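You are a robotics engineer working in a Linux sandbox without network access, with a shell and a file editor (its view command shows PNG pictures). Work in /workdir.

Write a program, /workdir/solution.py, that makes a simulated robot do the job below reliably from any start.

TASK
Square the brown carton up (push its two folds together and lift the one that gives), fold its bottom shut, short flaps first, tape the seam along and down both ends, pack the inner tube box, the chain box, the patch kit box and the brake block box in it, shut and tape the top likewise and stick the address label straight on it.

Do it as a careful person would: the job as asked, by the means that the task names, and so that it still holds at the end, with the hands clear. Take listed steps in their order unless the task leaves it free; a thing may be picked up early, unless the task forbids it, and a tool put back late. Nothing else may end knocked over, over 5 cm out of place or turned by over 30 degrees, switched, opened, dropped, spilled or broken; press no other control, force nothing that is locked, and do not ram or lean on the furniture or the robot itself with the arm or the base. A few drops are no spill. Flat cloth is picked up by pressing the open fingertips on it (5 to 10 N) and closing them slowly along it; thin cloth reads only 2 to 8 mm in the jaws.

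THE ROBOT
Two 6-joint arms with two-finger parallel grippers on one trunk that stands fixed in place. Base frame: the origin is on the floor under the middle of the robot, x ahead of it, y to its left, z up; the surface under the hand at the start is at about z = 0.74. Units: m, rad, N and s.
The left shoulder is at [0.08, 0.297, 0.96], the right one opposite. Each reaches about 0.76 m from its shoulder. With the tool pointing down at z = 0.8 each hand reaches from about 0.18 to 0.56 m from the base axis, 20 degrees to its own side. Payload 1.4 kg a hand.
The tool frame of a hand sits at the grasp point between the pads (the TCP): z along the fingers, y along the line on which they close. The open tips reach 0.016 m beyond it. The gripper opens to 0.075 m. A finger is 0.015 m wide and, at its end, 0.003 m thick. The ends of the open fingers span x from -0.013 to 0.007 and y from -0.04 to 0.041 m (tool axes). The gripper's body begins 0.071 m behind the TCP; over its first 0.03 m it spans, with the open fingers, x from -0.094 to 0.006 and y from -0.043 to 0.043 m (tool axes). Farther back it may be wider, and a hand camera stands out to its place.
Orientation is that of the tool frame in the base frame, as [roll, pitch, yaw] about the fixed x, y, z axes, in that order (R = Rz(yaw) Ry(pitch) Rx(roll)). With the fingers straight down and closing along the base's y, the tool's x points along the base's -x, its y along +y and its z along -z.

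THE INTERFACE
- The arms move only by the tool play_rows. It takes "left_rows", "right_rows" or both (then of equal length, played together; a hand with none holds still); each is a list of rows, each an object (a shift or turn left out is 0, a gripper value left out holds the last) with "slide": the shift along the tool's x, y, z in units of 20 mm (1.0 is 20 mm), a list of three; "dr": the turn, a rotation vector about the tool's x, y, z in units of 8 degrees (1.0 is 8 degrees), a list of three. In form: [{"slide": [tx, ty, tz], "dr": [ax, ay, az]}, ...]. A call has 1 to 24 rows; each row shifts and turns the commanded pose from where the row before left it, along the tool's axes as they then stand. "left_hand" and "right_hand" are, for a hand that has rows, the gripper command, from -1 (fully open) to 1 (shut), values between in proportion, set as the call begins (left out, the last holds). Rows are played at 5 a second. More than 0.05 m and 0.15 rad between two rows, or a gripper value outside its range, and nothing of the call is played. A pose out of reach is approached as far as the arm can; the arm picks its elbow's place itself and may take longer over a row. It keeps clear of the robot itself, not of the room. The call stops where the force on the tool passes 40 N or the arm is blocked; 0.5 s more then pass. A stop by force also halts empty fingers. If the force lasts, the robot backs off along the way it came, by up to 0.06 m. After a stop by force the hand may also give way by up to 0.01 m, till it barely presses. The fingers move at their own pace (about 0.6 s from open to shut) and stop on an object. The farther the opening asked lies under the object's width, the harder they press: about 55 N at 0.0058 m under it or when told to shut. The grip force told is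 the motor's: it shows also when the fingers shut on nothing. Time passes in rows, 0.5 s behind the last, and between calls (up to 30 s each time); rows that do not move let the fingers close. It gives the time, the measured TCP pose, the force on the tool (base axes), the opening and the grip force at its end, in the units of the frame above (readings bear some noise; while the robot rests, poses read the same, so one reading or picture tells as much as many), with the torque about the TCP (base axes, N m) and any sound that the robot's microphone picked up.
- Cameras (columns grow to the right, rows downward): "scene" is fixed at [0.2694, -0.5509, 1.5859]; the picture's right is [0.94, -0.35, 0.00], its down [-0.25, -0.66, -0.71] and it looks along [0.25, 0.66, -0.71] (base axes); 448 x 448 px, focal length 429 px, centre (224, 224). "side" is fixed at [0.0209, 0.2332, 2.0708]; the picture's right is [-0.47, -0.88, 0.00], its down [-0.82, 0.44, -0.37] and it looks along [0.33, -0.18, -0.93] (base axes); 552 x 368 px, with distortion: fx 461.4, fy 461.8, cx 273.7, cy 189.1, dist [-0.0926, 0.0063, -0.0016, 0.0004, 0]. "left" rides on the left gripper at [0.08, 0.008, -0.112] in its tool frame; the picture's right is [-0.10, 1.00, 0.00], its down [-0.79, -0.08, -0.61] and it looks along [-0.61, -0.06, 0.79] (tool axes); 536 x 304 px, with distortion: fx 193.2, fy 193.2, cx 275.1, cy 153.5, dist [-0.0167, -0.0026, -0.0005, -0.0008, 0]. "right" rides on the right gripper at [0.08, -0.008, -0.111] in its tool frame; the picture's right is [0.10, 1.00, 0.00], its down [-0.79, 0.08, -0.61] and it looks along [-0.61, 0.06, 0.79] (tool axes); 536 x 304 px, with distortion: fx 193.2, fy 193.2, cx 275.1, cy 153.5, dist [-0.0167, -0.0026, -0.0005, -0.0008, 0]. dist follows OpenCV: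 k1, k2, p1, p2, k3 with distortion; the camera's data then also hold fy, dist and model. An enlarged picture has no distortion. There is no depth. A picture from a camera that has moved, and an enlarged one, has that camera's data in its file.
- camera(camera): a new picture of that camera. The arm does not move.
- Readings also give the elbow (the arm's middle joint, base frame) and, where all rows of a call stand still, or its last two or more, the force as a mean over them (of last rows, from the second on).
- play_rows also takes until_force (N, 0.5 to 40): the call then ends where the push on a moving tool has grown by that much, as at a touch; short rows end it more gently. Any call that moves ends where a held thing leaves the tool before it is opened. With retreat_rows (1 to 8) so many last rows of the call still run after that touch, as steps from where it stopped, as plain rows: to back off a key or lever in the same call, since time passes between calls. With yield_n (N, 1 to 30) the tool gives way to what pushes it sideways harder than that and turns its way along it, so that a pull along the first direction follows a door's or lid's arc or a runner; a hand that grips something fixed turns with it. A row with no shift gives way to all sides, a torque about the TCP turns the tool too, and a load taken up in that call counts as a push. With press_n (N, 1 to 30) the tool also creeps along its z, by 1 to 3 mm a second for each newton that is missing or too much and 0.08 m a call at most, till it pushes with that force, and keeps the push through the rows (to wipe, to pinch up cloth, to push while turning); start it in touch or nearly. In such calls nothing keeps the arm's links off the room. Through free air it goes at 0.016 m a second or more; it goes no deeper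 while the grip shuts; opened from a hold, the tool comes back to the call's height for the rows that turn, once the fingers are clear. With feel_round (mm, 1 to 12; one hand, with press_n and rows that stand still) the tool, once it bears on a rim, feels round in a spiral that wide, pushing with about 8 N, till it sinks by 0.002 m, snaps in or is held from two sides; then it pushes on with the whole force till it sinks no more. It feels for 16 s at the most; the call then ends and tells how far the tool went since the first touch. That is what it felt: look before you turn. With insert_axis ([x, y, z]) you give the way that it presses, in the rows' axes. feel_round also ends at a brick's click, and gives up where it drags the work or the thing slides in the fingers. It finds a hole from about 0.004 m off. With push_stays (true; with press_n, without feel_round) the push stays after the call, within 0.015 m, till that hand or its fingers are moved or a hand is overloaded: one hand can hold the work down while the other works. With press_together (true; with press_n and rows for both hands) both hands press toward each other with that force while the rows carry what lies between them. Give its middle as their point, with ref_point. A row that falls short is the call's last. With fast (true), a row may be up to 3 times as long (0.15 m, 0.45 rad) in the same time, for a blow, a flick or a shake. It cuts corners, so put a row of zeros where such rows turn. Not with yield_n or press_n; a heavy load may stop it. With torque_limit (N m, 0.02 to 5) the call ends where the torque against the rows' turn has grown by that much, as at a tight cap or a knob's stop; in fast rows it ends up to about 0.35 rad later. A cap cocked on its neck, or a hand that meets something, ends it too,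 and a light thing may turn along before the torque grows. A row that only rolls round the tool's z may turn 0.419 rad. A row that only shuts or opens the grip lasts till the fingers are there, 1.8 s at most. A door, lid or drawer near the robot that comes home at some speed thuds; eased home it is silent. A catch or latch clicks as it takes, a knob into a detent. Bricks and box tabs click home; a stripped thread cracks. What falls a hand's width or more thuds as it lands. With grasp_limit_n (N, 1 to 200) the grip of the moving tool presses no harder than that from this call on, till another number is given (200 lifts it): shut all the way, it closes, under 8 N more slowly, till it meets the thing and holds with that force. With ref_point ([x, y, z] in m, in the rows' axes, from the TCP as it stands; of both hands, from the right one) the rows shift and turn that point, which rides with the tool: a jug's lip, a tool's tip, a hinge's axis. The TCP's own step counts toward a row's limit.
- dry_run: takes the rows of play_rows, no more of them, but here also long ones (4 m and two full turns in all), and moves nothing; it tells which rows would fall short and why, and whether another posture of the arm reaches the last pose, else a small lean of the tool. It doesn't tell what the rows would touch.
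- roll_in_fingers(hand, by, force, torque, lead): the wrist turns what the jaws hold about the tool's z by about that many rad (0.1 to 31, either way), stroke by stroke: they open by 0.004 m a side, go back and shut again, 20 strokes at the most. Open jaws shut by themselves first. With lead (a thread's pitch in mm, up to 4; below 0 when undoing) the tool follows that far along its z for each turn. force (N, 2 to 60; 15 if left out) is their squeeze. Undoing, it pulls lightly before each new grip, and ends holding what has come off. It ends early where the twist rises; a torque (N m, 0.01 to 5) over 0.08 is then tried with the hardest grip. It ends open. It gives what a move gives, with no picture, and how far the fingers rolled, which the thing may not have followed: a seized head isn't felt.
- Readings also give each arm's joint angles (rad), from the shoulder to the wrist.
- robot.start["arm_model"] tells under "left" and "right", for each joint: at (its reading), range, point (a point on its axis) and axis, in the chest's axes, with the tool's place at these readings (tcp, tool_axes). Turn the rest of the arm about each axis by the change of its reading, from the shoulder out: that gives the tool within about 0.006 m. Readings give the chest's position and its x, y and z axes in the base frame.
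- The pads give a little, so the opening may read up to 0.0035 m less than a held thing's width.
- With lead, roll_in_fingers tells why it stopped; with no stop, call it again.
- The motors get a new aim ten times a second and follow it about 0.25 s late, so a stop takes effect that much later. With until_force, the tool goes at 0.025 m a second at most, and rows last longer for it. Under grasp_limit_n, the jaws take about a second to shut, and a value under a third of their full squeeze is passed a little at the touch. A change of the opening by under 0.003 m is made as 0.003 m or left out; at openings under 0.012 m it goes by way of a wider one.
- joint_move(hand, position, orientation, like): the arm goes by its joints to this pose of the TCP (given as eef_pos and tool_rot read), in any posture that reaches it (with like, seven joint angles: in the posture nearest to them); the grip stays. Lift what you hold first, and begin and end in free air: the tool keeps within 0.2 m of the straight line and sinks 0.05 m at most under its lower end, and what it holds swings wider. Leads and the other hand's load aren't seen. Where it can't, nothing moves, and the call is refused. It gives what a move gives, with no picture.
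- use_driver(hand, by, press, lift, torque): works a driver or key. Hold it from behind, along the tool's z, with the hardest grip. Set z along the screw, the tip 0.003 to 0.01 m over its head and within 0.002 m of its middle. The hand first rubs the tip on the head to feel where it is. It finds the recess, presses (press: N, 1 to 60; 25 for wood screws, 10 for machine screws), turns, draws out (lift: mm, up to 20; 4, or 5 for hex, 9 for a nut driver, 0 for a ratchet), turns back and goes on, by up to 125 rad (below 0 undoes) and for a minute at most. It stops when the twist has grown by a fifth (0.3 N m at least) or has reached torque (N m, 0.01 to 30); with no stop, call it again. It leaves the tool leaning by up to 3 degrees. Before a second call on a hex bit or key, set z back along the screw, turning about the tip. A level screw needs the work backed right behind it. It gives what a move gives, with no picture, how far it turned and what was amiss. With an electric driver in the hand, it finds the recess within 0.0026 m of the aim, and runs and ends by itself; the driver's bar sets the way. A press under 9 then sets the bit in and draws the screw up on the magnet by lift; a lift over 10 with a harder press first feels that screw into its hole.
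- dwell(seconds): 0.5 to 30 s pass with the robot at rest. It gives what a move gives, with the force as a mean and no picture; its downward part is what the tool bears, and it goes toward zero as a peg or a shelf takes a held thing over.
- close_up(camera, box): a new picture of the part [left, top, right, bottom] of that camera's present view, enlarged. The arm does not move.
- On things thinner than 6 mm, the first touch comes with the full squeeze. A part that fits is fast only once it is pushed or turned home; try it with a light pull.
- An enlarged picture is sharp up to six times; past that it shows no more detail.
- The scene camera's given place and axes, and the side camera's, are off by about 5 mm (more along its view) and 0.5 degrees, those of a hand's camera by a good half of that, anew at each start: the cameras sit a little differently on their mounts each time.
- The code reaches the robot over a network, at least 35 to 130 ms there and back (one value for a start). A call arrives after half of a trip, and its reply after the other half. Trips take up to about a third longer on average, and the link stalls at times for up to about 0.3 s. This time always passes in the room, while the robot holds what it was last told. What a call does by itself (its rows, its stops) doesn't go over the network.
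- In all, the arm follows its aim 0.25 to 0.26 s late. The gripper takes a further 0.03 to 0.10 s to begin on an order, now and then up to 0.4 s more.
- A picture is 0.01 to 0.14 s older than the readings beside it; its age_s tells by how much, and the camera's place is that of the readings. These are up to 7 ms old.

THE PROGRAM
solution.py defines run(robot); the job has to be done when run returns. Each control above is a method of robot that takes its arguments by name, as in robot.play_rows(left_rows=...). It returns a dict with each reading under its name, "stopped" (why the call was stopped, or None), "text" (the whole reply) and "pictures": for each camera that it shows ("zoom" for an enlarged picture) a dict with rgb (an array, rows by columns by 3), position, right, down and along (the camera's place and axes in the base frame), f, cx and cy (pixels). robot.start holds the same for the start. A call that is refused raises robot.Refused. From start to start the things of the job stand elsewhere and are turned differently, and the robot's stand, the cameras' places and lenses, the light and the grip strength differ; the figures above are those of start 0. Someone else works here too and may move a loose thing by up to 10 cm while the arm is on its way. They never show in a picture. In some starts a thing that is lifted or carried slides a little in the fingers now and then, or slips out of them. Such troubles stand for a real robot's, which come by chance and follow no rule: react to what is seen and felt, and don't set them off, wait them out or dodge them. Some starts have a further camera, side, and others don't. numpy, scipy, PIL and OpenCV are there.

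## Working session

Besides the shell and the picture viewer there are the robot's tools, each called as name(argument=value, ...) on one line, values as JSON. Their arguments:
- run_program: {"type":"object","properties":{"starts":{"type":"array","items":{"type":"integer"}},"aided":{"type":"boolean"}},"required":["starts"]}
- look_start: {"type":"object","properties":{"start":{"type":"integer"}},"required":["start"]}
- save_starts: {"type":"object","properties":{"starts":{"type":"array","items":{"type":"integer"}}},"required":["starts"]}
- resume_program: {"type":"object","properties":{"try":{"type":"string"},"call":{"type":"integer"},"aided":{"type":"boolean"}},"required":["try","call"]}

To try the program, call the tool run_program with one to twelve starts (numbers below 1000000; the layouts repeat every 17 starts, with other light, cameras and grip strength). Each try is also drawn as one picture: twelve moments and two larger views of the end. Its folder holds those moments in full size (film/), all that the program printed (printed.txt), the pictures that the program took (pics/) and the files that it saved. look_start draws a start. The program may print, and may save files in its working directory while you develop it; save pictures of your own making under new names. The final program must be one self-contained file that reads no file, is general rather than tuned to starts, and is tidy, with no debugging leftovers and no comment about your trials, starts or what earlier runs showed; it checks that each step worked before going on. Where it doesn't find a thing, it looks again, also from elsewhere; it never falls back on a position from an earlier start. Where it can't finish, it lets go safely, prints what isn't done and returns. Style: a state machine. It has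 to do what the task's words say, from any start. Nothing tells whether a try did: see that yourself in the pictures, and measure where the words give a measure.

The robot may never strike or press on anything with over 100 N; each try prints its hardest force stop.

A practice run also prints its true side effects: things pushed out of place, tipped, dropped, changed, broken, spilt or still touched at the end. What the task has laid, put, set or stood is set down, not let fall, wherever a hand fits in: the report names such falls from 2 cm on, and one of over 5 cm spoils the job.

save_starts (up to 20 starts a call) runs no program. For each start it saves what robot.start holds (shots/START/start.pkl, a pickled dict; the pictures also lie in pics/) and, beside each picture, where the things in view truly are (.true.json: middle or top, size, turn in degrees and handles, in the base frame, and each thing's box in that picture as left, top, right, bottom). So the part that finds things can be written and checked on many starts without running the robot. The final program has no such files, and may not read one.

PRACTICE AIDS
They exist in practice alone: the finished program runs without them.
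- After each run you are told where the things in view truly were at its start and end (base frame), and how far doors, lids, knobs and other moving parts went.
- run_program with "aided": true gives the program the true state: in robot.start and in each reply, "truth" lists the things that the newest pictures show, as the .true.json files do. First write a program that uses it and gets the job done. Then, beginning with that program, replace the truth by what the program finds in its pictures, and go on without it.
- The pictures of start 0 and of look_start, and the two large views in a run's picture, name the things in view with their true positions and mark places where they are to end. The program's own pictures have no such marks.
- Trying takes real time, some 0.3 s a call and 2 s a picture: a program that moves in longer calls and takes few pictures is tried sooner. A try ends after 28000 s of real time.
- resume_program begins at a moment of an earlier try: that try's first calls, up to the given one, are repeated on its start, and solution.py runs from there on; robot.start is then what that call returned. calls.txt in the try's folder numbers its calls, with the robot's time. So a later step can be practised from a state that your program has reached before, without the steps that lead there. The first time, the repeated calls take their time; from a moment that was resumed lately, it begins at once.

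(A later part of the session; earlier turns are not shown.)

```bash
cd /workdir && cat src/00_head.py src/10_arm.py src/20_things.py
```

```text
"""Squares up, folds, tapes, packs and labels a carton with two soft-jointed arms.

The file has five layers: arm geometry, models of the things on the table, posture
planning and motion, vision, and the state machine that does the job.
"""
from collections import namedtuple

import cv2
import numpy as np
from scipy.optimize import least_squares
from scipy.spatial.transform import Rotation

DEG = np.pi / 180
TABLE = 0.74
AHEAD, LEFT, UP = np.eye(3)
ZERO = np.zeros(3)
DOWN = np.diag([-1.0, 1.0, -1.0])


class Trouble(Exception):
    """A step did not work out; the state machine decides what to do next."""


def vec(*parts):
    return np.array(parts, float)


def norm(v):
    return np.linalg.norm(v, axis=-1)


def unit(v):
    return v / norm(v)[..., None]


def dot(a, b):
    return np.sum(a * b, axis=-1)


def rotation(vector):
    vector = np.asarray(vector, float)
    return Rotation.from_rotvec(vector.reshape(-1, 3)).as_matrix().reshape(vector.shape + (3,))


def rotation_vector(matrix):
    return Rotation.from_matrix(matrix).as_rotvec()


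def turn(axis, degrees):
    return rotation(np.asarray(degrees, float)[..., None] * DEG * axis)


def heading(degrees):
    return turn(UP, degrees) @ AHEAD


def bearing(v):
    return np.arctan2(v[1], v[0]) / DEG


def wrap(degrees, period=360):
    return (degrees + period / 2) % period - period / 2


def axes_from(z, x):
    """The right-handed frame with this z axis and an x axis as near to x as can be."""
    z = unit(z)
    x = unit(x - z * dot(z, x)[..., None])
    return np.stack(np.broadcast_arrays(x, np.cross(z, x), z), -1)


def grid(*ranges):
    """Every combination of the ranges, as one flat array for each."""
    return [part.ravel() for part in np.meshgrid(*ranges, indexing='ij')]


# ---------------------------------------------------------------- arm geometry

LOWER = vec(-2.58, -1.536, 0.035, -1.536, -1.536, -2.059)
UPPER = vec(2.58, 2.059, 3.054, 1.536, 1.536, 2.059)
UPPER_ARM, FOREARM, ELBOW_SET, WRIST_LINK = 0.264, 0.2523, 0.2402, 0.0741
WRIST_TO_TCP = vec(0.044, 0, 0.1662)
STIFFNESS = vec(250, 200, 200, 10, 11, 10)           # of the servos, N m / rad
FRICTION = vec(1.2, 2.0, 2.0, 0.3, 0.2, 0.2)         # N m
SAG = vec(0, 0.0004, 0.0014, 0.006, 0.006, 0)        # give that the motors cannot read, rad / N m
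LEAD = vec(0.1, 0.25, 0.2, 0.9, 0.7, 0.7) * DEG      # command ahead of a moving joint, for friction
OPEN = 0.075
TIP = vec(0, 0, 0.016)
TIP_CORNERS = np.array([[x, y, 0.016] for x in (0.006, -0.010) for y in (-0.003, 0.003)])

# Spheres (x, y, z, radius) that fill the hand, in tool axes; a finger's y counts from its pad.
FINGER_SPHERES = np.array([
    [0.002, 0.004, -0.004, 0.005], [-0.022, 0.003, -0.004, 0.005],
    [-0.002, 0.009, -0.024, 0.010], [-0.025, 0.008, -0.024, 0.009], [-0.043, 0.004, -0.024, 0.006],
    [-0.006, 0.013, -0.044, 0.014], [-0.035, 0.013, -0.044, 0.014], [-0.063, 0.005, -0.044, 0.007],
    [-0.010, 0.018, -0.060, 0.018], [-0.040, 0.018, -0.060, 0.018], [-0.080, 0.008, -0.062, 0.012]])
HAND_SPHERES = np.array(
    [[x, y, -0.086, 0.019] for x in (-0.078, -0.044, -0.01) for y in (-0.026, 0.026)]
    + [[-0.044, 0, -0.12, 0.036], [-0.044, 0, -0.166, 0.036],
       [0.01, 0, -0.112, 0.012], [0.04, 0, -0.112, 0.012], [0.082, 0, -0.116, 0.022]])
LINK_RADII = vec(0.034, 0.034, 0.036, 0.042, 0.035, 0.035, 0.035, 0.05, 0.045)

Chain = namedtuple('Chain', 'position axes joint_axes joint_points')
Aim = namedtuple('Aim', 'point axes at force', defaults=(ZERO, ZERO))
Aim.__doc__ = 'The tool point `at` is to lie at `point`, and push there with `force`.'


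class Arm:
    """One arm: its kinematics, how its readings are off, and what it was last told."""

    def __init__(self, name):
        self.name = name
        self.side = 1 if name == 'left' else -1
        self.base = vec(0.06, 0.3 * self.side, 0.96)
        self.offset = np.zeros(6)       # true joint angles less their readings
        self.shift = np.zeros(3)        # true place of the arm less its nominal one
        self.mount = np.zeros(6)        # shift and turn of the hand camera on its mount
        self.opening = OPEN
        self.cargo = np.zeros((0, 4))   # spheres of what the hand carries, in tool axes
        self.weight = (0.0, ZERO)       # its weight and centre
        self.read = self.sent = self.wanted = self.aim = None
        self.lead = np.zeros(6)
        self.trim = np.zeros(6)

    def chain(self, q):
        """Forward kinematics of the nominal arm, for any stack of joint vectors."""
        q = np.moveaxis(q, -1, 0)[..., None]
        out = np.cos(q[0]) * AHEAD + np.sin(q[0]) * LEFT
        across = np.cross(UP, out)

        def ray(angle):
            return out * np.sin(angle) + UP * np.cos(angle)

        shoulder = self.base + 0.02 * out
        elbow = shoulder + UPPER_ARM * ray(q[1])
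        cuff = elbow + FOREARM * ray(q[1] + q[2] - ELBOW_SET)
        link = ray(q[1] + q[2] + q[3])
        wrist = cuff + WRIST_LINK * link
        under = np.cross(across, link)
        z = link * np.cos(q[4]) + across * np.sin(q[4])
        x = under * np.cos(q[5]) + np.cross(z, under) * np.sin(q[5])
        axes = np.stack([x, np.cross(z, x), z], -1)
        return Chain(wrist + axes @ WRIST_TO_TCP, axes,
                     np.stack([UP + 0 * out, across, across, across, -under, z], -2),
                     np.stack([self.base + 0 * out, shoulder, elbow, cuff, wrist, wrist], -2))

    def joints(self, position, axes):
        """Inverse kinematics of the nominal arm; out of reach, the elbow comes out straight."""
        reach = position - axes @ WRIST_TO_TCP - self.base
        out = unit(reach * vec(1, 1, 0))
        across = np.cross(UP, out)
        x, z = axes[..., 0], axes[..., 2]
        pitch = (np.arctan2(dot(z, out), z[..., 2]) + 0.5) % (2 * np.pi) - 0.5
        link = out * np.sin(pitch)[..., None] + UP * np.cos(pitch)[..., None]
        under = np.cross(across, link)
        cuff = reach - WRIST_LINK * link
        far, high = dot(cuff, out) - 0.02, cuff[..., 2]
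        bend = np.arccos(np.clip(
            (far ** 2 + high ** 2 - UPPER_ARM ** 2 - FOREARM ** 2) / (2 * UPPER_ARM * FOREARM), -1, 1))
        shoulder = np.arctan2(far, high) - np.arctan2(FOREARM * np.sin(bend), UPPER_ARM + FOREARM * np.cos(bend))
        return np.stack([np.arctan2(out[..., 1], out[..., 0]), shoulder, bend + ELBOW_SET,
                         pitch - shoulder - bend - ELBOW_SET, np.arcsin(np.clip(dot(z, across), -1, 1)),
                         np.arctan2(dot(np.cross(under, x), z), dot(under, x))], -1)

    def weight_torque(self, q):
        """The torque of the arm's own weight on each joint."""
        chain = self.chain(q)
        _, shoulder, elbow, cuff, wrist, _ = np.moveaxis(chain.joint_points, -2, 0)
        z = chain.axes[..., 2]
        centres = np.stack([shoulder, (shoulder + elbow) / 2, (elbow + cuff) / 2,
                            wrist + 0.05 * chain.joint_axes[..., 4, :], wrist + 0.03 * z, wrist + 0.09 * z], -2)
        beyond = np.triu(np.ones((6, 6))) * vec(0, 1.47, 0.98, 0.47, 0.35, 0.6) * 9.81
        moment = beyond @ centres - beyond.sum(1)[:, None] * chain.joint_points
        return dot(chain.joint_axes, np.cross(UP, moment))

    def true_joints(self, reading):
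        return reading + self.offset + SAG * self.weight_torque(reading)

    def reading_for(self, q):
        return q - self.offset - SAG * self.weight_torque(q)

    def solve(self, aim):
        return self.joints(aim.point - dot(aim.axes, aim.at[..., None, :]) - self.shift, aim.axes)

    def aim_of(self, q, at=ZERO):
        chain = self.chain(q)
        return Aim(chain.position + self.shift + chain.axes @ at, chain.axes, at)

    def measured(self, at=ZERO):
        """Where a tool point truly is now."""
        return self.aim_of(self.true_joints(self.read), at)

    def levers(self, q, at):
        """Rows: how a tool point moves with each joint; also the torque of a push there."""
        chain = self.chain(q)
        point = chain.position + dot(chain.axes, at[..., None, :])
        return np.cross(chain.joint_axes, point[..., None, :] - chain.joint_points)

    def load_torque(self, q):
        return self.levers(q, self.weight[1]) @ (self.weight[0] * UP)

    def command_for(self, aim):
        """The joint command under which the servos hold this aim, its push and the load."""
        q = self.solve(aim)
        torque = dot(self.levers(q, aim.at), aim.force[..., None, :]) + self.load_torque(q)
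        return self.reading_for(q) + torque * (1 / STIFFNESS + SAG)

    def push(self, at=TIP):
        """The force with which a tool point pushes, from how far the joints trail their command."""
        q = self.true_joints(self.read)
        torque = STIFFNESS * (self.sent - self.read) - self.load_torque(q)
        return np.linalg.lstsq(self.levers(q, at) / FRICTION[:, None], torque / FRICTION, rcond=None)[0]

    def spheres(self, q, opening=None):
        """Centres and radii of spheres that fill the arm, the hand and its cargo."""
        gap = vec(0, (self.opening if opening is None else opening) / 2, 0, 0)
        hand = np.vstack([FINGER_SPHERES + gap, (FINGER_SPHERES + gap) * vec(1, -1, 1, 1), HAND_SPHERES, self.cargo])
        chain = self.chain(q)
        _, shoulder, elbow, cuff, wrist, _ = np.moveaxis(chain.joint_points, -2, 0)
        motor = chain.joint_axes[..., 4, :]
        links = [wrist + 0.035 * motor, wrist + 0.065 * motor, (wrist + cuff) / 2 + 0.03 * motor]
        links += [cuff + (elbow - cuff) * part for part in (0, 0.25, 0.5, 0.75, 1)] + [(shoulder + elbow) / 2]
        centres = chain.position[..., None, :] + hand[:, :3] @ np.swapaxes(chain.axes, -1, -2)
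        return np.concatenate([centres, np.stack(links, -2)], -2) + self.shift, np.r_[hand[:, 3], LINK_RADII]


def joint_slack(command):
    """How far a joint command stays from the nearest stop or from a straight elbow."""
    return np.minimum(np.minimum(command - LOWER, UPPER - command).min(-1), command[..., 2] - ELBOW_SET - 0.2)


# ---------------------------------------------------------------- the things on the table

Block = namedtuple('Block', 'centre axes half margin', defaults=(0.0,))

BOARD = 0.0035                  # thickness of the card
LENGTH, WIDTH = 0.22, 0.16      # of the carton, inside
FLAP = 0.0795
SHORT_SIDES, LONG_SIDES = (0, 2), (1, 3)
TOP, BOTTOM = 1, -1


class Carton:
    """Four walls hinged into a tube, with a flap at both ends of each.

    Its x axis runs along the long walls and its z axis from bottom to top. The sides are
    numbered round z from the short wall at +x. The corner angle is 0 when flat, 90 when square.
    """

    def __init__(self, centre, axes, corner, flaps=None):
        self.centre, self.axes, self.corner = centre, axes, corner
        self.flaps = dict(flaps or {(side, end): 0.0 for side in range(4) for end in (TOP, BOTTOM)})

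    def changed(self, centre=None, axes=None, corner=None, flaps=()):
        return Carton(self.centre if centre is None else centre, self.axes if axes is None else axes,
                      self.corner if corner is None else corner, {**self.flaps, **dict(flaps)})

    def wall(self, side):
        """A wall as a block whose x axis points outward and whose z axis points to the top."""
        slant = heading(180 - self.corner)
        if side in SHORT_SIDES:
            middle, out, half = LENGTH / 2 * AHEAD, np.cross(slant, UP), vec(BOARD / 2, WIDTH / 2, 0.047)
        else:
            middle, out, half = WIDTH / 2 * slant, LEFT, vec(BOARD / 2, LENGTH / 2, 0.0507)
        sign = 1 if side < 2 else -1
        return Block(self.centre + sign * self.axes @ (middle + BOARD / 2 * out),
                     self.axes @ axes_from(UP, sign * out), half)

    def hinge(self, side, end):
        wall = self.wall(side)
        return wall.centre + end * wall.half[2] * wall.axes[:, 2]

    def flap(self, side, end, angle=None):
        """A flap as a block whose x axis points out of its outer face and whose z axis to its free edge."""
        wall = self.wall(side)
        axes = axes_from(end * wall.axes[:, 2], wall.axes[:, 0])
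        axes = axes @ turn(LEFT, -(self.flaps[side, end] if angle is None else angle))
        return Block(self.hinge(side, end) + (FLAP / 2 + 0.001) * axes[:, 2], axes,
                     vec(BOARD / 2, wall.half[1] - 0.002, FLAP / 2))

    def blocks(self):
        return [self.wall(side) for side in range(4)] + [self.flap(*key) for key in self.flaps]
```

```bash
cd /workdir && cat src/30_plan.py src/40_motion.py exp/dev.py; cat tools/mk.sh tools/res.sh
```

```text
# ---------------------------------------------------------------- posture planning

def clearance(centres, radii, blocks, others=None):
    """The least gap, less each block's margin, from a stack of sphere sets to blocks and other spheres."""
    least = np.full(centres.shape[:-2], 1.0)
    flat = centres.reshape(-1, 3).astype(np.float32)
    for block in blocks:
        outside = np.abs((flat - np.float32(block.centre)) @ np.float32(block.axes)) - np.float32(block.half)
        x, y, z = outside.T
        gap = np.sqrt(np.maximum(x, 0) ** 2 + np.maximum(y, 0) ** 2 + np.maximum(z, 0) ** 2)
        gap += np.minimum(np.maximum(np.maximum(x, y), z), 0)
        least = np.minimum(least, (gap.reshape(centres.shape[:-1]) - radii).min(-1) - block.margin)
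    if others is not None:
        places, sizes = np.float32(others[0]), np.float32(others[1])
        square = dot(flat, flat)[:, None] - 2 * flat @ places.T + dot(places, places)
        gap = (np.sqrt(np.maximum(square, 0)) - sizes).min(-1)
        least = np.minimum(least, (gap.reshape(centres.shape[:-1]) - radii).min(-1) - ARM_MARGIN)
    return least


def all_attitudes():
    """Tool frames spread over every direction from straight down to a little over level."""
    frames = []
    for lean in range(0, 106, 15):
        count = max(1, round(24 * np.sin(lean * DEG)))
        toward, roll = grid(np.arange(count) * 360 / count, np.arange(0, 360, 20))
        frames.append(turn(UP, toward) @ turn(LEFT, -lean) @ turn(UP, roll) @ DOWN)
    return np.concatenate(frames)


ARM_MARGIN = 0.012
ATTITUDES = all_attitudes()
UNFIT = 50.0    # a plan that costs this much breaks a joint stop or runs into something

Stage = namedtuple('Stage', 'aims blocks cost others', defaults=(0.0, None))
Stage.__doc__ = 'One waypoint: a stack of aims to choose from, the obstacles then, and a cost for each aim.'


def touch_aims(point, direction, attitudes=ATTITUDES, force=0.0):
    """Aims that put the leading corner of the shut fingertips on a point, pushing along a direction."""
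    corner = TIP_CORNERS[np.argmax(direction @ attitudes @ TIP_CORNERS.T, -1)]
    return Aim(point, attitudes, corner, force * direction)


def pick(aims, index):
    count = max(len(aims.axes) if aims.axes.ndim == 3 else 1, len(np.atleast_2d(aims.point)))
    return Aim(*(np.broadcast_to(part, (count,) + shape)[index]
                 for part, shape in zip(aims, ((3,), (3, 3), (3,), (3,)))))


def posture_costs(arm, stage, opening=None):
    """The joints for each aim of a stage, and a cost that grows near stops and obstacles."""
    q = np.atleast_2d(arm.solve(stage.aims))
    slack = np.atleast_1d(joint_slack(arm.command_for(stage.aims)))
    cost = 15 * np.maximum(0.3 - slack, 0) ** 2 + UNFIT * (slack < 0.03) + stage.cost
    worth = np.argsort(cost)[:max(20, np.sum(cost < UNFIT))]
    gap = np.full(len(q), -0.05)
    gap[worth] = clearance(*arm.spheres(q[worth], opening), stage.blocks, stage.others)
    return q, cost + 4000 * np.maximum(0.015 - gap, 0) ** 2 + UNFIT * (gap < 0)


def choose(arm, stages, opening=None, rigid=False):
    """The cheapest smooth run of aims, one from each stage (if rigid, the same one), and its cost."""
    solved = [posture_costs(arm, stage, opening) for stage in stages]
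    if rigid:
        costs = np.array(np.broadcast_arrays(*(cost for _, cost in solved)))
        total = costs.max(0) + costs.mean(0)
        return [pick(stage.aims, total.argmin()) for stage in stages], total.min()
    kept = [np.argsort(cost)[:400] for _, cost in solved]
    total, came_from = solved[0][1][kept[0]], []
    for i in range(1, len(stages)):
        before, after = solved[i - 1][0][kept[i - 1]], solved[i][0][kept[i]]
        change = dot(before, before)[:, None] - 2 * before @ after.T + dot(after, after)
        options = total[:, None] + 3 * change + 6 * change ** 2
        came_from.append(options.argmin(0))
        total = options.min(0) + solved[i][1][kept[i]]
    route = [total.argmin()]
    for links in came_from[::-1]:
        route.insert(0, links[route[0]])
    return [pick(stage.aims, keep[i]) for stage, keep, i in zip(stages, kept, route)], total.min()


def find_route(arm, start, goal, blocks, others):
    """Joint vectors that lead through free air from one posture to another."""
    def room(q):
        return clearance(*arm.spheres(q), blocks, others)

    def squeeze(a, b):
        """How far the straight way in joint space cuts into the room that it ought to keep."""
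        a, b = np.broadcast_arrays(a, b)
        part = np.linspace(0, 1, 17)
        gaps = room(a[..., None, :] + (b - a)[..., None, :] * part[:, None])
        span = norm(b - a)[..., None]
        needed = np.minimum(0.012, np.minimum(gaps[..., :1] + 0.01 * span * part,
                                              gaps[..., -1:] + 0.01 * span * (1 - part)) - 0.002)
        return np.maximum(needed - gaps, 0).max(-1)

    if squeeze(start, goal) == 0:
        return [goal]
    scale = vec(2, 2, 2, 1, 1, 0.5)
    random = np.random.default_rng(0)
    for spread in (0.35, 0.7, 1.1):
        stops = start + (goal - start) * random.random((500, 1)) + random.normal(0, spread, (500, 6)) / scale
        stops = stops[joint_slack(arm.reading_for(stops)) > 0.1]
        stops = stops[(room(stops) > 0.025) & (stops[:, 1:4].sum(1) > 0.3)]
        stops = stops[np.argsort(norm((stops - start) * scale) + norm((stops - goal) * scale))[:120]]
        from_start, to_goal = squeeze(start, stops) == 0, squeeze(stops, goal) == 0
        if np.any(from_start & to_goal):
            return [stops[from_start & to_goal][0], goal]
        for first in stops[from_start][:12]:
            seconds = stops[to_goal][:25]
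            for second in seconds[squeeze(first, seconds) == 0] if len(seconds) else ():
                return [first, second, goal]
    raise Trouble(f'the {arm.name} arm has no free way')


# ---------------------------------------------------------------- motion

def shifted(aim, shift, force=ZERO):
    return aim._replace(point=aim.point + shift, force=force)


def blend(a, b, part):
    """The aim that lies this part of the way from a to b, with b's tool point going straight."""
    start = a.point + a.axes @ (b.at - a.at)
    return Aim(start + (b.point - start) * part, a.axes @ rotation(rotation_vector(a.axes.T @ b.axes) * part),
               b.at, a.force + (b.force - a.force) * part)


class Hands:
    """Turns aims in true coordinates into rows for the robot, and keeps track of the replies."""

    def __init__(self, robot):
        self.robot = robot
        self.left, self.right = self.arms = Arm('left'), Arm('right')
        self.reply = None
        self.note(robot.start)
        for arm in self.arms:
            self.restart(arm)

    def other(self, arm):
        return self.right if arm is self.left else self.left

    def note(self, reply):
        self.reply = reply
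        for arm in self.arms:
            axes = Rotation.from_euler('xyz', reply[arm.name + '_tool_rot']).as_matrix()
            arm.read = arm.joints(np.array(reply[arm.name + '_eef_pos']), axes)

    def width(self, arm):
        return self.reply[arm.name + '_gripper_width']

    @staticmethod
    def restart(arm):
        """Take the measured pose as the commanded one, as the robot does after a stop."""
        arm.sent = arm.wanted = arm.read
        arm.aim = arm.measured()
        arm.lead, arm.trim = np.zeros(6), np.zeros(6)

    @staticmethod
    def row(arm, aim):
        """The row that takes an arm on to the next aim."""
        wanted = arm.command_for(aim)
        arm.trim = arm.trim * np.exp(-np.abs(wanted + arm.trim - arm.wanted).max() / 0.5)
        wanted = wanted + arm.trim
        arm.lead = np.clip(arm.lead + 5 * (wanted - arm.wanted), -LEAD, LEAD)
        sent = np.clip(wanted + arm.lead, LOWER + 0.01, UPPER - 0.01)
        old, new = arm.chain(arm.sent), arm.chain(sent)
        arm.aim, arm.wanted, arm.sent = aim, wanted, sent
        return {'slide': ((new.position - old.position) @ old.axes / 0.02).tolist(),
                'dr': (rotation_vector(old.axes.T @ new.axes) / (8 * DEG)).tolist()}

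    def move(self, paths, step=0.025, grip=None, rest=0, **options):
        """Take the arms through their aims side by side, at most `step` metres a row."""
        grip = grip or {}
        paths = {arm: path if isinstance(path, list) else [path] for arm, path in paths.items()}
        paths = {**{arm: [arm.aim] for arm in grip}, **paths}
        ways = {arm: [arm.aim] for arm in paths}
        for i in range(max(map(len, paths.values()))):
            goals = {arm: path[min(i, len(path) - 1)] for arm, path in paths.items()}
            count = 1
            for arm, goal in goals.items():
                old = arm.chain(arm.command_for(ways[arm][-1]) if i else arm.sent)
                new = arm.chain(arm.command_for(goal) + (0 if i else arm.trim + arm.lead))
                angle = norm(rotation_vector(old.axes.T @ new.axes))
                count = max(count, int(np.ceil(max(norm(new.position - old.position) / step,
                                                   angle / min(0.085, 7 * step)))))
            for arm, goal in goals.items():
                ways[arm] += [blend(ways[arm][-1], goal, k / count) for k in range(1, count + 1)]
        ways = {arm: way[1:] + way[-1:] * rest for arm, way in ways.items()}
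        for arm, opening in grip.items():
            arm.opening = opening
            options[arm.name + '_hand'] = float(np.clip(1 - 2 * opening / OPEN, -1, 1))
        for first in range(0, max(map(len, ways.values())), 24):
            rows = {arm.name + '_rows': [self.row(arm, aim) for aim in way[first:first + 24]]
                    for arm, way in ways.items()}
            try:
                self.note(self.robot.play_rows(**rows, **options))
                fault = self.reply['stopped'] or ('out of reach' in self.reply['text'] and 'out of reach')
            except self.robot.Refused as refusal:
                fault = refusal
            if fault:
                for arm in ways:
                    self.restart(arm)
                raise Trouble(f'a move was cut short: {fault}')

    def settle(self, *arms, within=0.0015, tries=3):
        """Trim away what friction has left between the aim and the tool, except along its push."""
        for _ in range(tries):
            unsettled = []
            for arm in arms:
                q = arm.solve(arm.aim)
                levers = arm.levers(q, arm.aim.at)
                error = q - arm.true_joints(arm.read) + SAG * (levers @ arm.aim.force + arm.load_torque(q))
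                if arm.aim.force.any():
                    along = levers @ arm.aim.force
                    error -= along / STIFFNESS * (along @ error) / (along @ (along / STIFFNESS))
                if norm(error @ levers) > within or np.abs(error).max() > 10 * within:
                    arm.trim = arm.trim + 0.8 * np.clip(error, -0.04, 0.04)
                    unsettled.append(arm)
            if not unsettled:
                return
            self.move({arm: arm.aim for arm in unsettled})

    def spheres_of_other(self, arm):
        other = self.other(arm)
        return other.spheres(other.true_joints(other.read))

    def travel(self, arm, goal, blocks, opening=None):
        """Take one arm through free air to an aim."""
        q, path = arm.solve(arm.aim), []
        for stop in find_route(arm, q, arm.solve(goal), blocks, self.spheres_of_other(arm)):
            count = int(np.ceil(np.abs(stop - q).max() / 0.25 + 1e-9))
            path += [arm.aim_of(q + (stop - q) * k / count) for k in range(1, count + 1)]
            q = stop
        self.move({arm: path[:-1] + [goal]}, step=0.04, grip=None if opening is None else {arm: opening})


# ---- dev helpers
import pickle, builtins, traceback, time
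np.set_printoptions(precision=3, suppress=True, linewidth=170)
def log(*a):
    with open('log.txt','a') as f: builtins.print(*a,file=f)
class Spy:
    def __init__(s,robot,n=0):
        s.r=robot; s.start=robot.start; s.Refused=robot.Refused; s.n=n; s.truth={}; s.now={}; s.see(robot.start)
    def see(s,r):
        if r.get('truth'): s.now={t['name']:t for t in r['truth']}; s.truth.update(s.now)
    def __getattr__(s,name):
        def f(**k):
            s.n+=1
            try: r=getattr(s.r,name)(**k)
            except s.Refused as e: log('   #%d refused'%s.n,e); raise
            s.see(r)
            known=('time_s','left_','right_','chest','left joints','right joints','stops so far','hardest press','stopped')
            ex=[l for l in r['text'].split('\n') if l and not l.startswith(known) and 'times; it has' not in l and l!='taken']
            if (ex or r['stopped']) and name!='dry_run': log('   #%d'%s.n,r['stopped'],ex)
            return r
        return f
NAMES=('left','back','right','front')
def true_carton(T,C):
    th=C.corner; fl={}
    for n in('left','right'):
        if 'brown carton %s wall'%n in T: th=T['brown carton %s wall'%n]['now']
    if 'brown carton back wall' in T: th=180-T['brown carton back wall']['now']
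    for i,n in enumerate(NAMES):
        for e,en in((TOP,'top'),(BOTTOM,'bottom')):
            t=T.get('brown carton %s %s flap'%(n,en))
            if t: fl[i,e]=t['now']
    mk=lambda x:C.changed(x[:3],rotation(x[3:])@C.axes,th,fl)
    def res(x):
        c=mk(x); o=[]
        for i,n in enumerate(NAMES):
            t=T.get('brown carton'+('' if n=='front' else ' %s wall'%n))
            if t: o+=list(c.wall(i).centre-t['centre'])
            for e,en in((TOP,'top'),(BOTTOM,'bottom')):
                t=T.get('brown carton %s %s flap'%(n,en))
                if t: o+=list(c.hinge(i,e)-t['pivot'])
        return np.r_[o,1e-4*x[3:],1e-4*(x[:3]-C.centre)]
    best=None
    for x0 in(ZERO,vec(0,1.5,0),vec(0,-1.5,0),vec(3,0,0),vec(0,0,3)):
        r=least_squares(res,np.r_[C.centre,x0])
        if best is None or r.cost<best.cost: best=r
        if r.cost<1e-4: break
    return mk(best.x)
def cstr(C): return '%s yaw %.0f/%.0f z %s th %.0f '%(C.centre,bearing(C.axes[:,0]),np.arcsin(C.axes[2,0])/DEG,C.axes[:,2].round(2),C.corner)+' '.join('%s%d=%.0f'%('TB'[e<0],i,a) for (i,e),a in C.flaps.items() if abs(a)>2)
def astr(H,arm):
    m=arm.measured(arm.aim.at)
    return '%s %s err %s dq %s F %s w %.4f'%(arm.name[0],m.point,np.round((m.point-arm.aim.point)*1e3).astype(int),((arm.sent-arm.read)/DEG).round(1),arm.push(arm.aim.at).round(1),H.width(arm))
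MOCK=False
class Unp(pickle.Unpickler):
    def find_class(s,m,n):
        return globals()[n] if n in globals() and not m.startswith(('numpy','scipy','builtins','collections')) else super().find_class(m,n)
def plain(o):
    "strip our classes, so that pickle need not import this module"
    t=type(o)
    if t.__name__ in globals() and globals()[t.__name__] is t and t.__module__==plain.__module__:
        return ('#',t.__name__,plain(tuple(o)) if isinstance(o,tuple) else plain(o.__dict__))
    if t is dict: return {k:plain(v) for k,v in o.items()}
    if t in(list,tuple): return t(plain(v) for v in o)
    return o
def rich(o):
    t=type(o)
    if t is tuple and len(o)==3 and isinstance(o[0],str) and o[0]=='#':
        c=globals()[o[1]]
        if issubclass(c,tuple): return c(*rich(o[2]))
        x=c.__new__(c); x.__dict__.update(rich(o[2]))
        if o[1]=='Hands': x.arms=(x.left,x.right)
        return x
    if t is dict: return {k:rich(v) for k,v in o.items()}
    if t in(list,tuple): return t(rich(v) for v in o)
    return o
def load_state(f): return rich(pickle.load(open(f,'rb')))
class Dev:
    "experiment context"
    def __init__(s,robot,state):
        d=load_state(state) if state else dict(n=0,truth={},cams=robot.start['pictures'],C=(vec(.4,-.12,.746),np.array([[0,0,1.],[1,0,0],[0,1,0]]),2*DEG)); s.robot=Spy(robot,d['n'])
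        if 'H' in d: s.__dict__.update(d); s.H.robot=s.robot; s.robot.truth={**d['truth'],**s.robot.truth}
        else:
            s.H=Hands(s.robot); s.cams=d['cams']; c=d.get('C') or (vec(.4,-.12,.8),np.array([[0,0,1.],[1,0,0],[0,1,0]]),1.5); s.C=Carton(c[0],c[1],c[2]/DEG); s.robot.truth={**d['truth'],**s.robot.truth}
            CAL={'right':(vec(-.6,-.1,-.1,-1.2,2.1,-1.2)*DEG,vec(-.002,-.002,0)),'left':(vec(.6,.1,-.2,2.9,-1.3,-1.4)*DEG,vec(.014,.004,0))}
            for a in s.H.arms:
                a.offset,a.shift=CAL[a.name]; s.H.restart(a); a.sent=a.wanted=a.joints(*d['sent'][a.name]) if 'sent' in d else a.read; a.opening=s.H.width(a)
                if state and 'sent' not in d and not MOCK: s.robot.joint_move(hand=a.name,position=list(robot.start[a.name+'_eef_pos']),orientation=list(robot.start[a.name+'_tool_rot']))
    def save(s):
        r=s.robot; s.H.robot=None; d={k:v for k,v in s.__dict__.items() if k!='robot'}; d.update(n=r.n,truth=r.truth)
        pickle.dump(plain(d),open('state%d.pkl'%r.n,'wb')); s.H.robot=r; log('saved',r.n)
    def tell(s,tag='',*arms):
        s.C=true_carton(s.robot.now,s.C); log('#%d'%s.robot.n,tag,cstr(s.C))
        for a in arms: log('      ',astr(s.H,a))
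        for n,t in s.robot.now.items():
            if not any(k in n for k in('carton','box','label','gun','sheet')): log('    ',{k:v for k,v in t.items() if 'box' not in k})
        return s.C
    def zoom(s,c,X,size):
        if c not in s.cams or c in('left','right'): s.cams[c]=s.robot.camera(camera=c)['pictures'][c]
        p=s.cams[c]; d=X-p['position']; z=d@p['along']; u=vec(p['cx']+p['f']*(d@p['right'])/z,p['cy']+p['f']*(d@p['down'])/z); H,W=p['rgb'].shape[:2]
        half=min(H/2,size/2*p['f']/z); hw=half*W/H; u[0]=np.clip(u[0],hw,W-hw); u[1]=np.clip(u[1],half,H-half)
        return s.robot.close_up(camera=c,box=[int(u[0]-hw),int(u[1]-half),int(u[0]+hw),int(u[1]+half)])['pictures']['zoom']
    def look(s,X=None,size=.45):
        for c in('scene','side'): s.zoom(c,s.C.centre+.04*UP if X is None else X,size)
    def room(s,gun=True):
        I=np.eye(3); T=s.robot.truth
        B=[Block(vec(.7,0,.64),I,vec(.5,1,.1),.003),Block(vec(-.1,0,.45),I,vec(.235,.42,.45),.015),Block(vec(.4,.57,1),I,vec(1,.1,1),.03),Block(vec(.8,-.12,.9),I,vec(.16,.22,.17),.01)]
        for n,t in T.items():
            if n.endswith(' box') or 'feeder' in n or (gun and 'gun' in n): B.append(Block(vec(*t['centre']),turn(UP,t['yaw']),vec(*t['size'])/2,.005))
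        return B
def poke(n,t,roll,pit=0):
    "tool leaning t from the wall plane into horizontal direction n; roll 0: camera toward the wall, 180: outward"
    z=n*np.sin(t*DEG)-UP*np.cos(t*DEG); return turn(n,pit)@axes_from(z,n*np.cos(t*DEG)+UP*np.sin(t*DEG))@turn(UP,roll)
def touch(p,n,A,F=0): return Aim(p,A,TIP_CORNERS[np.argmax(n@A@TIP_CORNERS.T)],F*n)
def inflap(C,side,end,arm):
    f=C.flap(side,end); return np.round((arm.measured(arm.aim.at).point-C.hinge(side,end))@f.axes*1e3).astype(int)
def inwall(C,side,arm):
    f=C.wall(side); m=arm.measured(arm.aim.at); return '%s az %.0f lean %.0f F %.1f'%(np.round((m.point-f.centre)@f.axes*1e3).astype(int),bearing(-f.axes[:,0]@m.axes),np.arccos(-m.axes[:,2]@f.axes[:,0])/DEG,-arm.push()@f.axes[:,0])
#!/bin/bash
cd /workdir; cat src/*.py exp/dev.py "$@" > solution.py; python3 -m py_compile solution.py
#!/bin/bash
cd /workdir; L=$(tools/last.sh); rm -f view/a.png; echo $L; cat $L/log.txt; tail -5 $L/printed.txt; python3 tools/mont.py view/a.png ${1:-3} ${2:-1} $(ls $L/pics/*.png 2>/dev/null | grep -v /000_) 2>/dev/null
```

```bash
cd /workdir && cat exp/e18.py; echo ------; cat exp/e21.py; echo ------; cat tools/mock.py; echo -----; cat exp/e15.py
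```

```text
def cone(n,leans):
    le,az,ro=grid(leans,np.arange(0,360,15),np.arange(0,360,15))
    return axes_from(n,UP+.1*AHEAD)@turn(UP,az)@turn(LEFT,le)@turn(UP,ro-az)
def carry_plan(D,arm,poses,side,F,spot=ZERO):
    C=poses[0]; w=C.wall(side); n=-w.axes[:,0]; A=cone(n,[32,35]); A=A[np.abs(A[:,:,0]@n+.05)<.2]; st=[]
    p=w.centre+w.axes@(spot+vec(BOARD/2,0,0)); u=unit(C.centre-w.centre)
    at=touch_aims(p,n,A).at
    for c,gap in [(C,.025)]+[(c,0) for c in poses]+[(poses[-1],.025)]:
        M=c.axes@C.axes.T
        aims=Aim(c.centre+M@(p-C.centre-gap*u),M@A,at,M@u*F*(gap==0))
        give=((arm.levers(arm.solve(aims),at)@(M@u))**2/STIFFNESS).sum(-1)
        st.append(Stage(aims,D.room()[:3]+D.room()[4:],.001/give))
    return choose(arm,st,0,True)
def run(robot):
    D=Dev(robot,'/workdir/runs/016_start14/state76.pkl'); H=D.H; L,R=H.arms
    C=D.tell('start',L,R); poses=[C]
    for a in np.arange(0,91,10):
        h=.1312*np.sin(a*DEG)+.0835*np.cos(a*DEG)
        poses.append(C.changed(vec(C.centre[0]-.02*a/90,C.centre[1]+.08*a/90,TABLE+h+.012),turn(LEFT,a)@C.axes))
    poses.append(poses[-1].changed(poses[-1].centre-.014*UP))
    P={}
    for a,s in((L,0),(R,2)): P[a],c=carry_plan(D,a,poses,s,9); log(c,(a.solve(P[a][0])/DEG).round(),(a.solve(P[a][-1])/DEG).round())
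    B=D.room()[:3]+D.room()[4:]+C.blocks()
    for a in P: H.travel(a,P[a][0],B,0)
    H.settle(L,R); D.tell('ready',L,R)
    H.move({a:P[a][1]._replace(force=ZERO) for a in P},step=.006); D.tell('touch',L,R)
    H.move({a:P[a][1] for a in P},step=.004); D.tell('squeeze',L,R); D.look()
    for i in range(2,len(poses)):
      for f in([.2,.4,.6,.8,1] if i==6 else[1]):
        H.move({a:blend(P[a][i-1],P[a][i],f) for a in P},step=.006); c=D.tell('carry %d'%(i*10-30+10*f)); log('     ',inwall(c,0,L),inwall(c,2,R),*[((a.sent-a.read)/DEG).round(1) for a in P])
        if c.corner<78: return
    H.move({a:P[a][-2] for a in P},step=.005); D.tell('down',L,R); D.look(); D.P=[P[L],P[R]]; D.save()
    H.move({a:[P[a][-2]._replace(force=ZERO),P[a][-1]] for a in P},step=.006); D.tell('free'); D.save()
------
def cone(n,leans):
    le,az,ro=grid(leans,np.arange(0,360,15),np.arange(0,360,15))
    return axes_from(n,UP+.1*AHEAD)@turn(UP,az)@turn(LEFT,le)@turn(UP,ro-az)
def carry_plan(D,arm,poses,side,F,spot=ZERO,op=0):
    C=poses[0]; w=C.wall(side); n=-w.axes[:,0]; A=cone(n,[32,35]); A=A[np.abs(A[:,:,0]@n+.05)<.2]; st=[]
    p=w.centre+w.axes@(spot+vec(BOARD/2,0,0)); u=unit(C.centre-w.centre)
    at=touch_aims(p,n,A).at; at=at+np.sign(at)*vec(0,op/2,0)
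    for c,gap in [(C,.025)]+[(c,0) for c in poses]+[(poses[-1],.025)]:
        M=c.axes@C.axes.T
        aims=Aim(c.centre+M@(p-C.centre-gap*u),M@A,at,M@u*F*(gap==0))
        give=((arm.levers(arm.solve(aims),at)@(M@u))**2/STIFFNESS).sum(-1)
        st.append(Stage(aims,D.room()[:3]+D.room()[4:],.001/give))
    return choose(arm,st,op,True)
def onwall(C,side,y,aim,gap=0):
    w=C.wall(side); return aim._replace(point=w.centre+w.axes@vec(BOARD/2+gap,y,0),force=ZERO)
def run(robot):
    D=Dev(robot,'/workdir/runs/016_start14/state76.pkl'); H=D.H; L,R=H.arms
    tc=lambda:true_carton(D.robot.now,D.C) if not MOCK else D.C
    room=D.room()[:3]+D.room()[4:]; D.tell()
    for trial,(t,pit,dy) in enumerate([(40,0,.012),(28,0,0),(36,0,0),(42,0,0),(48,0,0),(55,0,0),(30,-25,0),(30,-45,0),(40,-15,0),(40,-40,0),(55,-40,0),(36,0,0)]):
        C=D.C=tc(); P={}
        for a,s in((L,0),(R,2)):
            w=C.wall(s); n=unit(C.centre-w.centre); A=turn(LEFT,pit)@poke(n,t,90*a.side)
            P[a]=touch(w.centre+w.axes@vec(BOARD/2,dy,0),n,A,6)
            if joint_slack(a.command_for(P[a]))<.02: log('skip',t,pit); P=None; break
        if not P: continue
        for a in P: H.travel(a,shifted(P[a],.02*a.side*LEFT),room+C.blocks(),0)
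        H.settle(L,R)
        H.move({a:[P[a]._replace(force=ZERO),P[a]] for a in P},step=.005)
        log('--',t,pit,'th %.0f'%C.corner)
        for z in(0,.012):
            H.move({a:shifted(P[a],z*UP,P[a].force) for a in P},step=.004); c=tc(); log('   th %.0f'%c.corner,inwall(c,0,L),inwall(c,2,R))
        H.move({a:[P[a],shifted(P[a],.03*a.side*LEFT)] for a in P},step=.008)
------
"runs solution.py against an ideal robot without physics: tools/mock.py state.pkl|start"
import sys,os,pickle,time; sys.path.insert(0,'/workdir')
import solution as S
from solution import *
import __main__
arg=sys.argv[1]
if arg.isdigit(): st=pickle.load(open('/workdir/shots/%s/start.pkl'%arg,'rb'))
else:
    d=load_state(os.path.abspath(arg)); st=d['last'] if 'last' in d else d['H'].reply
os.chdir('/tmp'); open('log.txt','w')
class R:
    class Refused(Exception): pass
    def __init__(s):
        s.start=s.last=dict(st); s.rows=0; s.calls=0
        s.pose={h:(np.array(st[h+'_eef_pos']),Rotation.from_euler('xyz',st[h+'_tool_rot']).as_matrix()) for h in('left','right')}
        if not arg.isdigit():
            if 'sent' in d: s.pose=dict(d['sent'])
            else: s.pose={a.name:a.chain(a.sent)[:2] for a in d['H'].arms}
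    def play_rows(s,**k):
        r=dict(s.last); r['stopped']=None; r['text']=''; s.calls+=1; s.rows+=max(len(k.get(h+'_rows',[])) for h in s.pose)
        for h in s.pose:
            p,A=s.pose[h]
            for w in k.get(h+'_rows',[]):
                assert norm(vec(*w['slide']))*.02<=.05 and norm(vec(*w['dr']))*8*DEG<=.15,w
                p=p+A@vec(*w['slide'])*.02; A=A@rotation(vec(*w['dr'])*8*DEG)
            s.pose[h]=p,A; r[h+'_eef_pos']=p; r[h+'_tool_rot']=Rotation.from_matrix(A).as_euler('xyz')
            if h+'_hand' in k: r[h+'_gripper_width']=(1-k[h+'_hand'])/2*.075
        s.last=r; return r
    def dwell(s,**k): return s.last
for n in('look','zoom','save'): setattr(Dev,n,lambda *a,**k:None)
S.log=print; S.MOCK=True
r=R(); t=time.time(); run(r); print('mock ok: %d calls %d rows ~%.0f s, cpu %.1f'%(r.calls,r.rows,r.rows*.2+r.calls*.7,time.time()-t))
-----
def fold_plan(D,arm,C,side,end,angles,r=.062,others=None,also=()):
    stages=[]; u=unit(C.wall(side).centre-C.centre)
    for i,a in enumerate(angles):
        c=C.changed(flaps={(k,end):max(a,0) for k in (side,)+tuple(also)})
        f=C.flap(side,end,a); n=f.axes[:,0]
        p=C.hinge(side,end)+r*(UP*np.cos(a*DEG)-u*np.sin(a*DEG))+n*BOARD/2
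        att=ATTITUDES[-ATTITUDES[:,:,2]@n>np.cos((32 if a<70 else 60)*DEG)]
        aims=touch_aims(p,-n,att,1.*(a>0))
        blocks=D.room()[:3]+[b._replace(margin=.004) for b in c.blocks()[:4]]+[c.flap(k,end)._replace(margin=-.004 if k==side else .004) for k in range(4)]
        stages.append(Stage(aims,blocks,.3*(1+att[:,:,2]@n),None if others is None else others[i]))
    return choose(arm,stages,0)
def run(robot):
    D=Dev(robot,'/workdir/runs/043_start14/state96.pkl'); H=D.H; L,R=H.arms
    C=D.tell('start',L,R)
    angles=[-20,0,5,10,20,30,45,60,75,90,105,120,135]
    pl,cl=fold_plan(D,L,C,0,BOTTOM,angles,also=(2,))
    pr,cr=fold_plan(D,R,C,2,BOTTOM,angles,also=(0,),others=[L.spheres(L.solve(a),0) for a in pl])
    log('cost',cl,cr)
    if MOCK:
        for a,b in zip(pl,pr): log((L.solve(a)/DEG).round(),a.axes[:,2].round(2),(R.solve(b)/DEG).round(),b.axes[:,2].round(2))
        return
    B=D.room()[:3]+C.blocks()
    H.travel(L,pl[0],B); H.travel(R,pr[0],B); H.settle(L,R); D.tell('ready',L,R); D.save()
    for i in range(1,13):
        H.move({L:pl[i],R:pr[i]},step=.006); c=D.tell('at %d'%angles[i]); log('      ',inflap(c,0,BOTTOM,L),inflap(c,2,BOTTOM,R),L.push(),R.push())
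        if c.corner<60: return
        if i in(5,7,9,10,12):
            if i in(9,12): D.look()
            H.move({L:pl[i-1::-1],R:pr[i-1::-1]},step=.02); D.tell('free')
            if i<12: H.move({L:pl[1:i],R:pr[1:i]},step=.02)
    D.look(); D.save()
```

```bash
cd /workdir && ls runs | tail -8; cat runs/058*/log.txt | cut -c1-220 | head -70
```

```text
051_start14
052_start14
053_start14
054_start14
055_start14
056_start14
057_start14
058_start14
#76  [ 0.41  -0.122  0.823] yaw 88/0 z [ 1.   -0.03 -0.  ] th 86 
-- 40 0 th 86
   th 71 [ 0 24  4] az -89 lean 30 F 3.9 [-1 12  1] az 90 lean 66 F 3.7
   th 66 [ 1 39  3] az -90 lean 29 F -0.3 [-1 11  1] az 89 lean 66 F 3.1
-- 28 0 th 70
   th 80 [-2  2  0] az -89 lean 51 F 6.6 [-2  2  1] az 91 lean 72 F 5.1
   th 80 [-1  3  1] az -89 lean 53 F 4.6 [-2  2  1] az 91 lean 70 F 4.8
-- 36 0 th 79
   th 78 [-1  5  2] az -89 lean 42 F 5.0 [-2 -1  0] az 90 lean 64 F 5.4
   th 69 [ 0 21  2] az -89 lean 35 F 2.2 [-2 -1  1] az 90 lean 70 F 4.6
-- 42 0 th 71
   th 64 [ 0 15  5] az -88 lean 21 F 5.8 [-2  0 -1] az 90 lean 71 F 4.8
   th 62 [ 1 18  5] az -94 lean 22 F 1.8 [-2  0 -1] az 88 lean 71 F 4.2
-- 48 0 th 65
   th 65 [0 4 3] az -84 lean 17 F 3.6 [-1  1 -1] az 91 lean 66 F 4.7
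   th 61 [ 1 20  1] az -90 lean 16 F 1.5 [-1  1 -1] az 90 lean 65 F 2.9
-- 55 0 th 60
   th 59 [1 5 2] az -81 lean 5 F 4.0 [-1  7 -1] az 90 lean 62 F 3.7
   th 59 [ 2 15  1] az -88 lean 8 F 0.6 [-1  9 -1] az 89 lean 58 F 1.5
-- 30 -25 th 61
   th 76 [-1 -6  3] az -83 lean 50 F 9.5 [-1  1  2] az 95 lean 69 F 4.3
   th 96 [-3 -6  2] az -92 lean 65 F 4.1 [-2  0  2] az 88 lean 53 F 2.5
-- 30 -45 th 86
   th 89 [-3  4  1] az -90 lean 60 F 2.9 [-2 -2  1] az 90 lean 58 F 3.2
   th 90 [-3  4  1] az -91 lean 61 F -0.8 [-2 -2  1] az 89 lean 57 F 1.5
-- 40 -15 th 86
   th 85 [-1  4  3] az -88 lean 45 F 5.2 [-2  0 -3] az 91 lean 54 F 4.5
   th 85 [-1  5  3] az -90 lean 46 F 3.1 [-2  0 -2] az 90 lean 53 F 3.8
-- 40 -40 th 85
   th 89 [-2  3  1] az -89 lean 50 F 3.3 [-2  0 -2] az 91 lean 49 F 2.6
   th 90 [-2  3  0] az -91 lean 51 F -2.2 [-2  0 -1] az 88 lean 47 F -0.2
-- 55 -40 th 86
   th 86 [-1  2  3] az -89 lean 32 F 2.1 [ -2   2 -11] az 90 lean 37 F 2.8
   th 83 [-1 15  2] az -91 lean 31 F 1.5 [ -2   1 -11] az 89 lean 37 F 1.1
-- 36 0 th 86
   th 85 [-1  2  3] az -89 lean 49 F 4.8 [-2 -1 -1] az 91 lean 58 F 4.9
   th 85 [-1  3  3] az -89 lean 49 F 3.0 [-2 -1  0] az 90 lean 58 F 3.8
```

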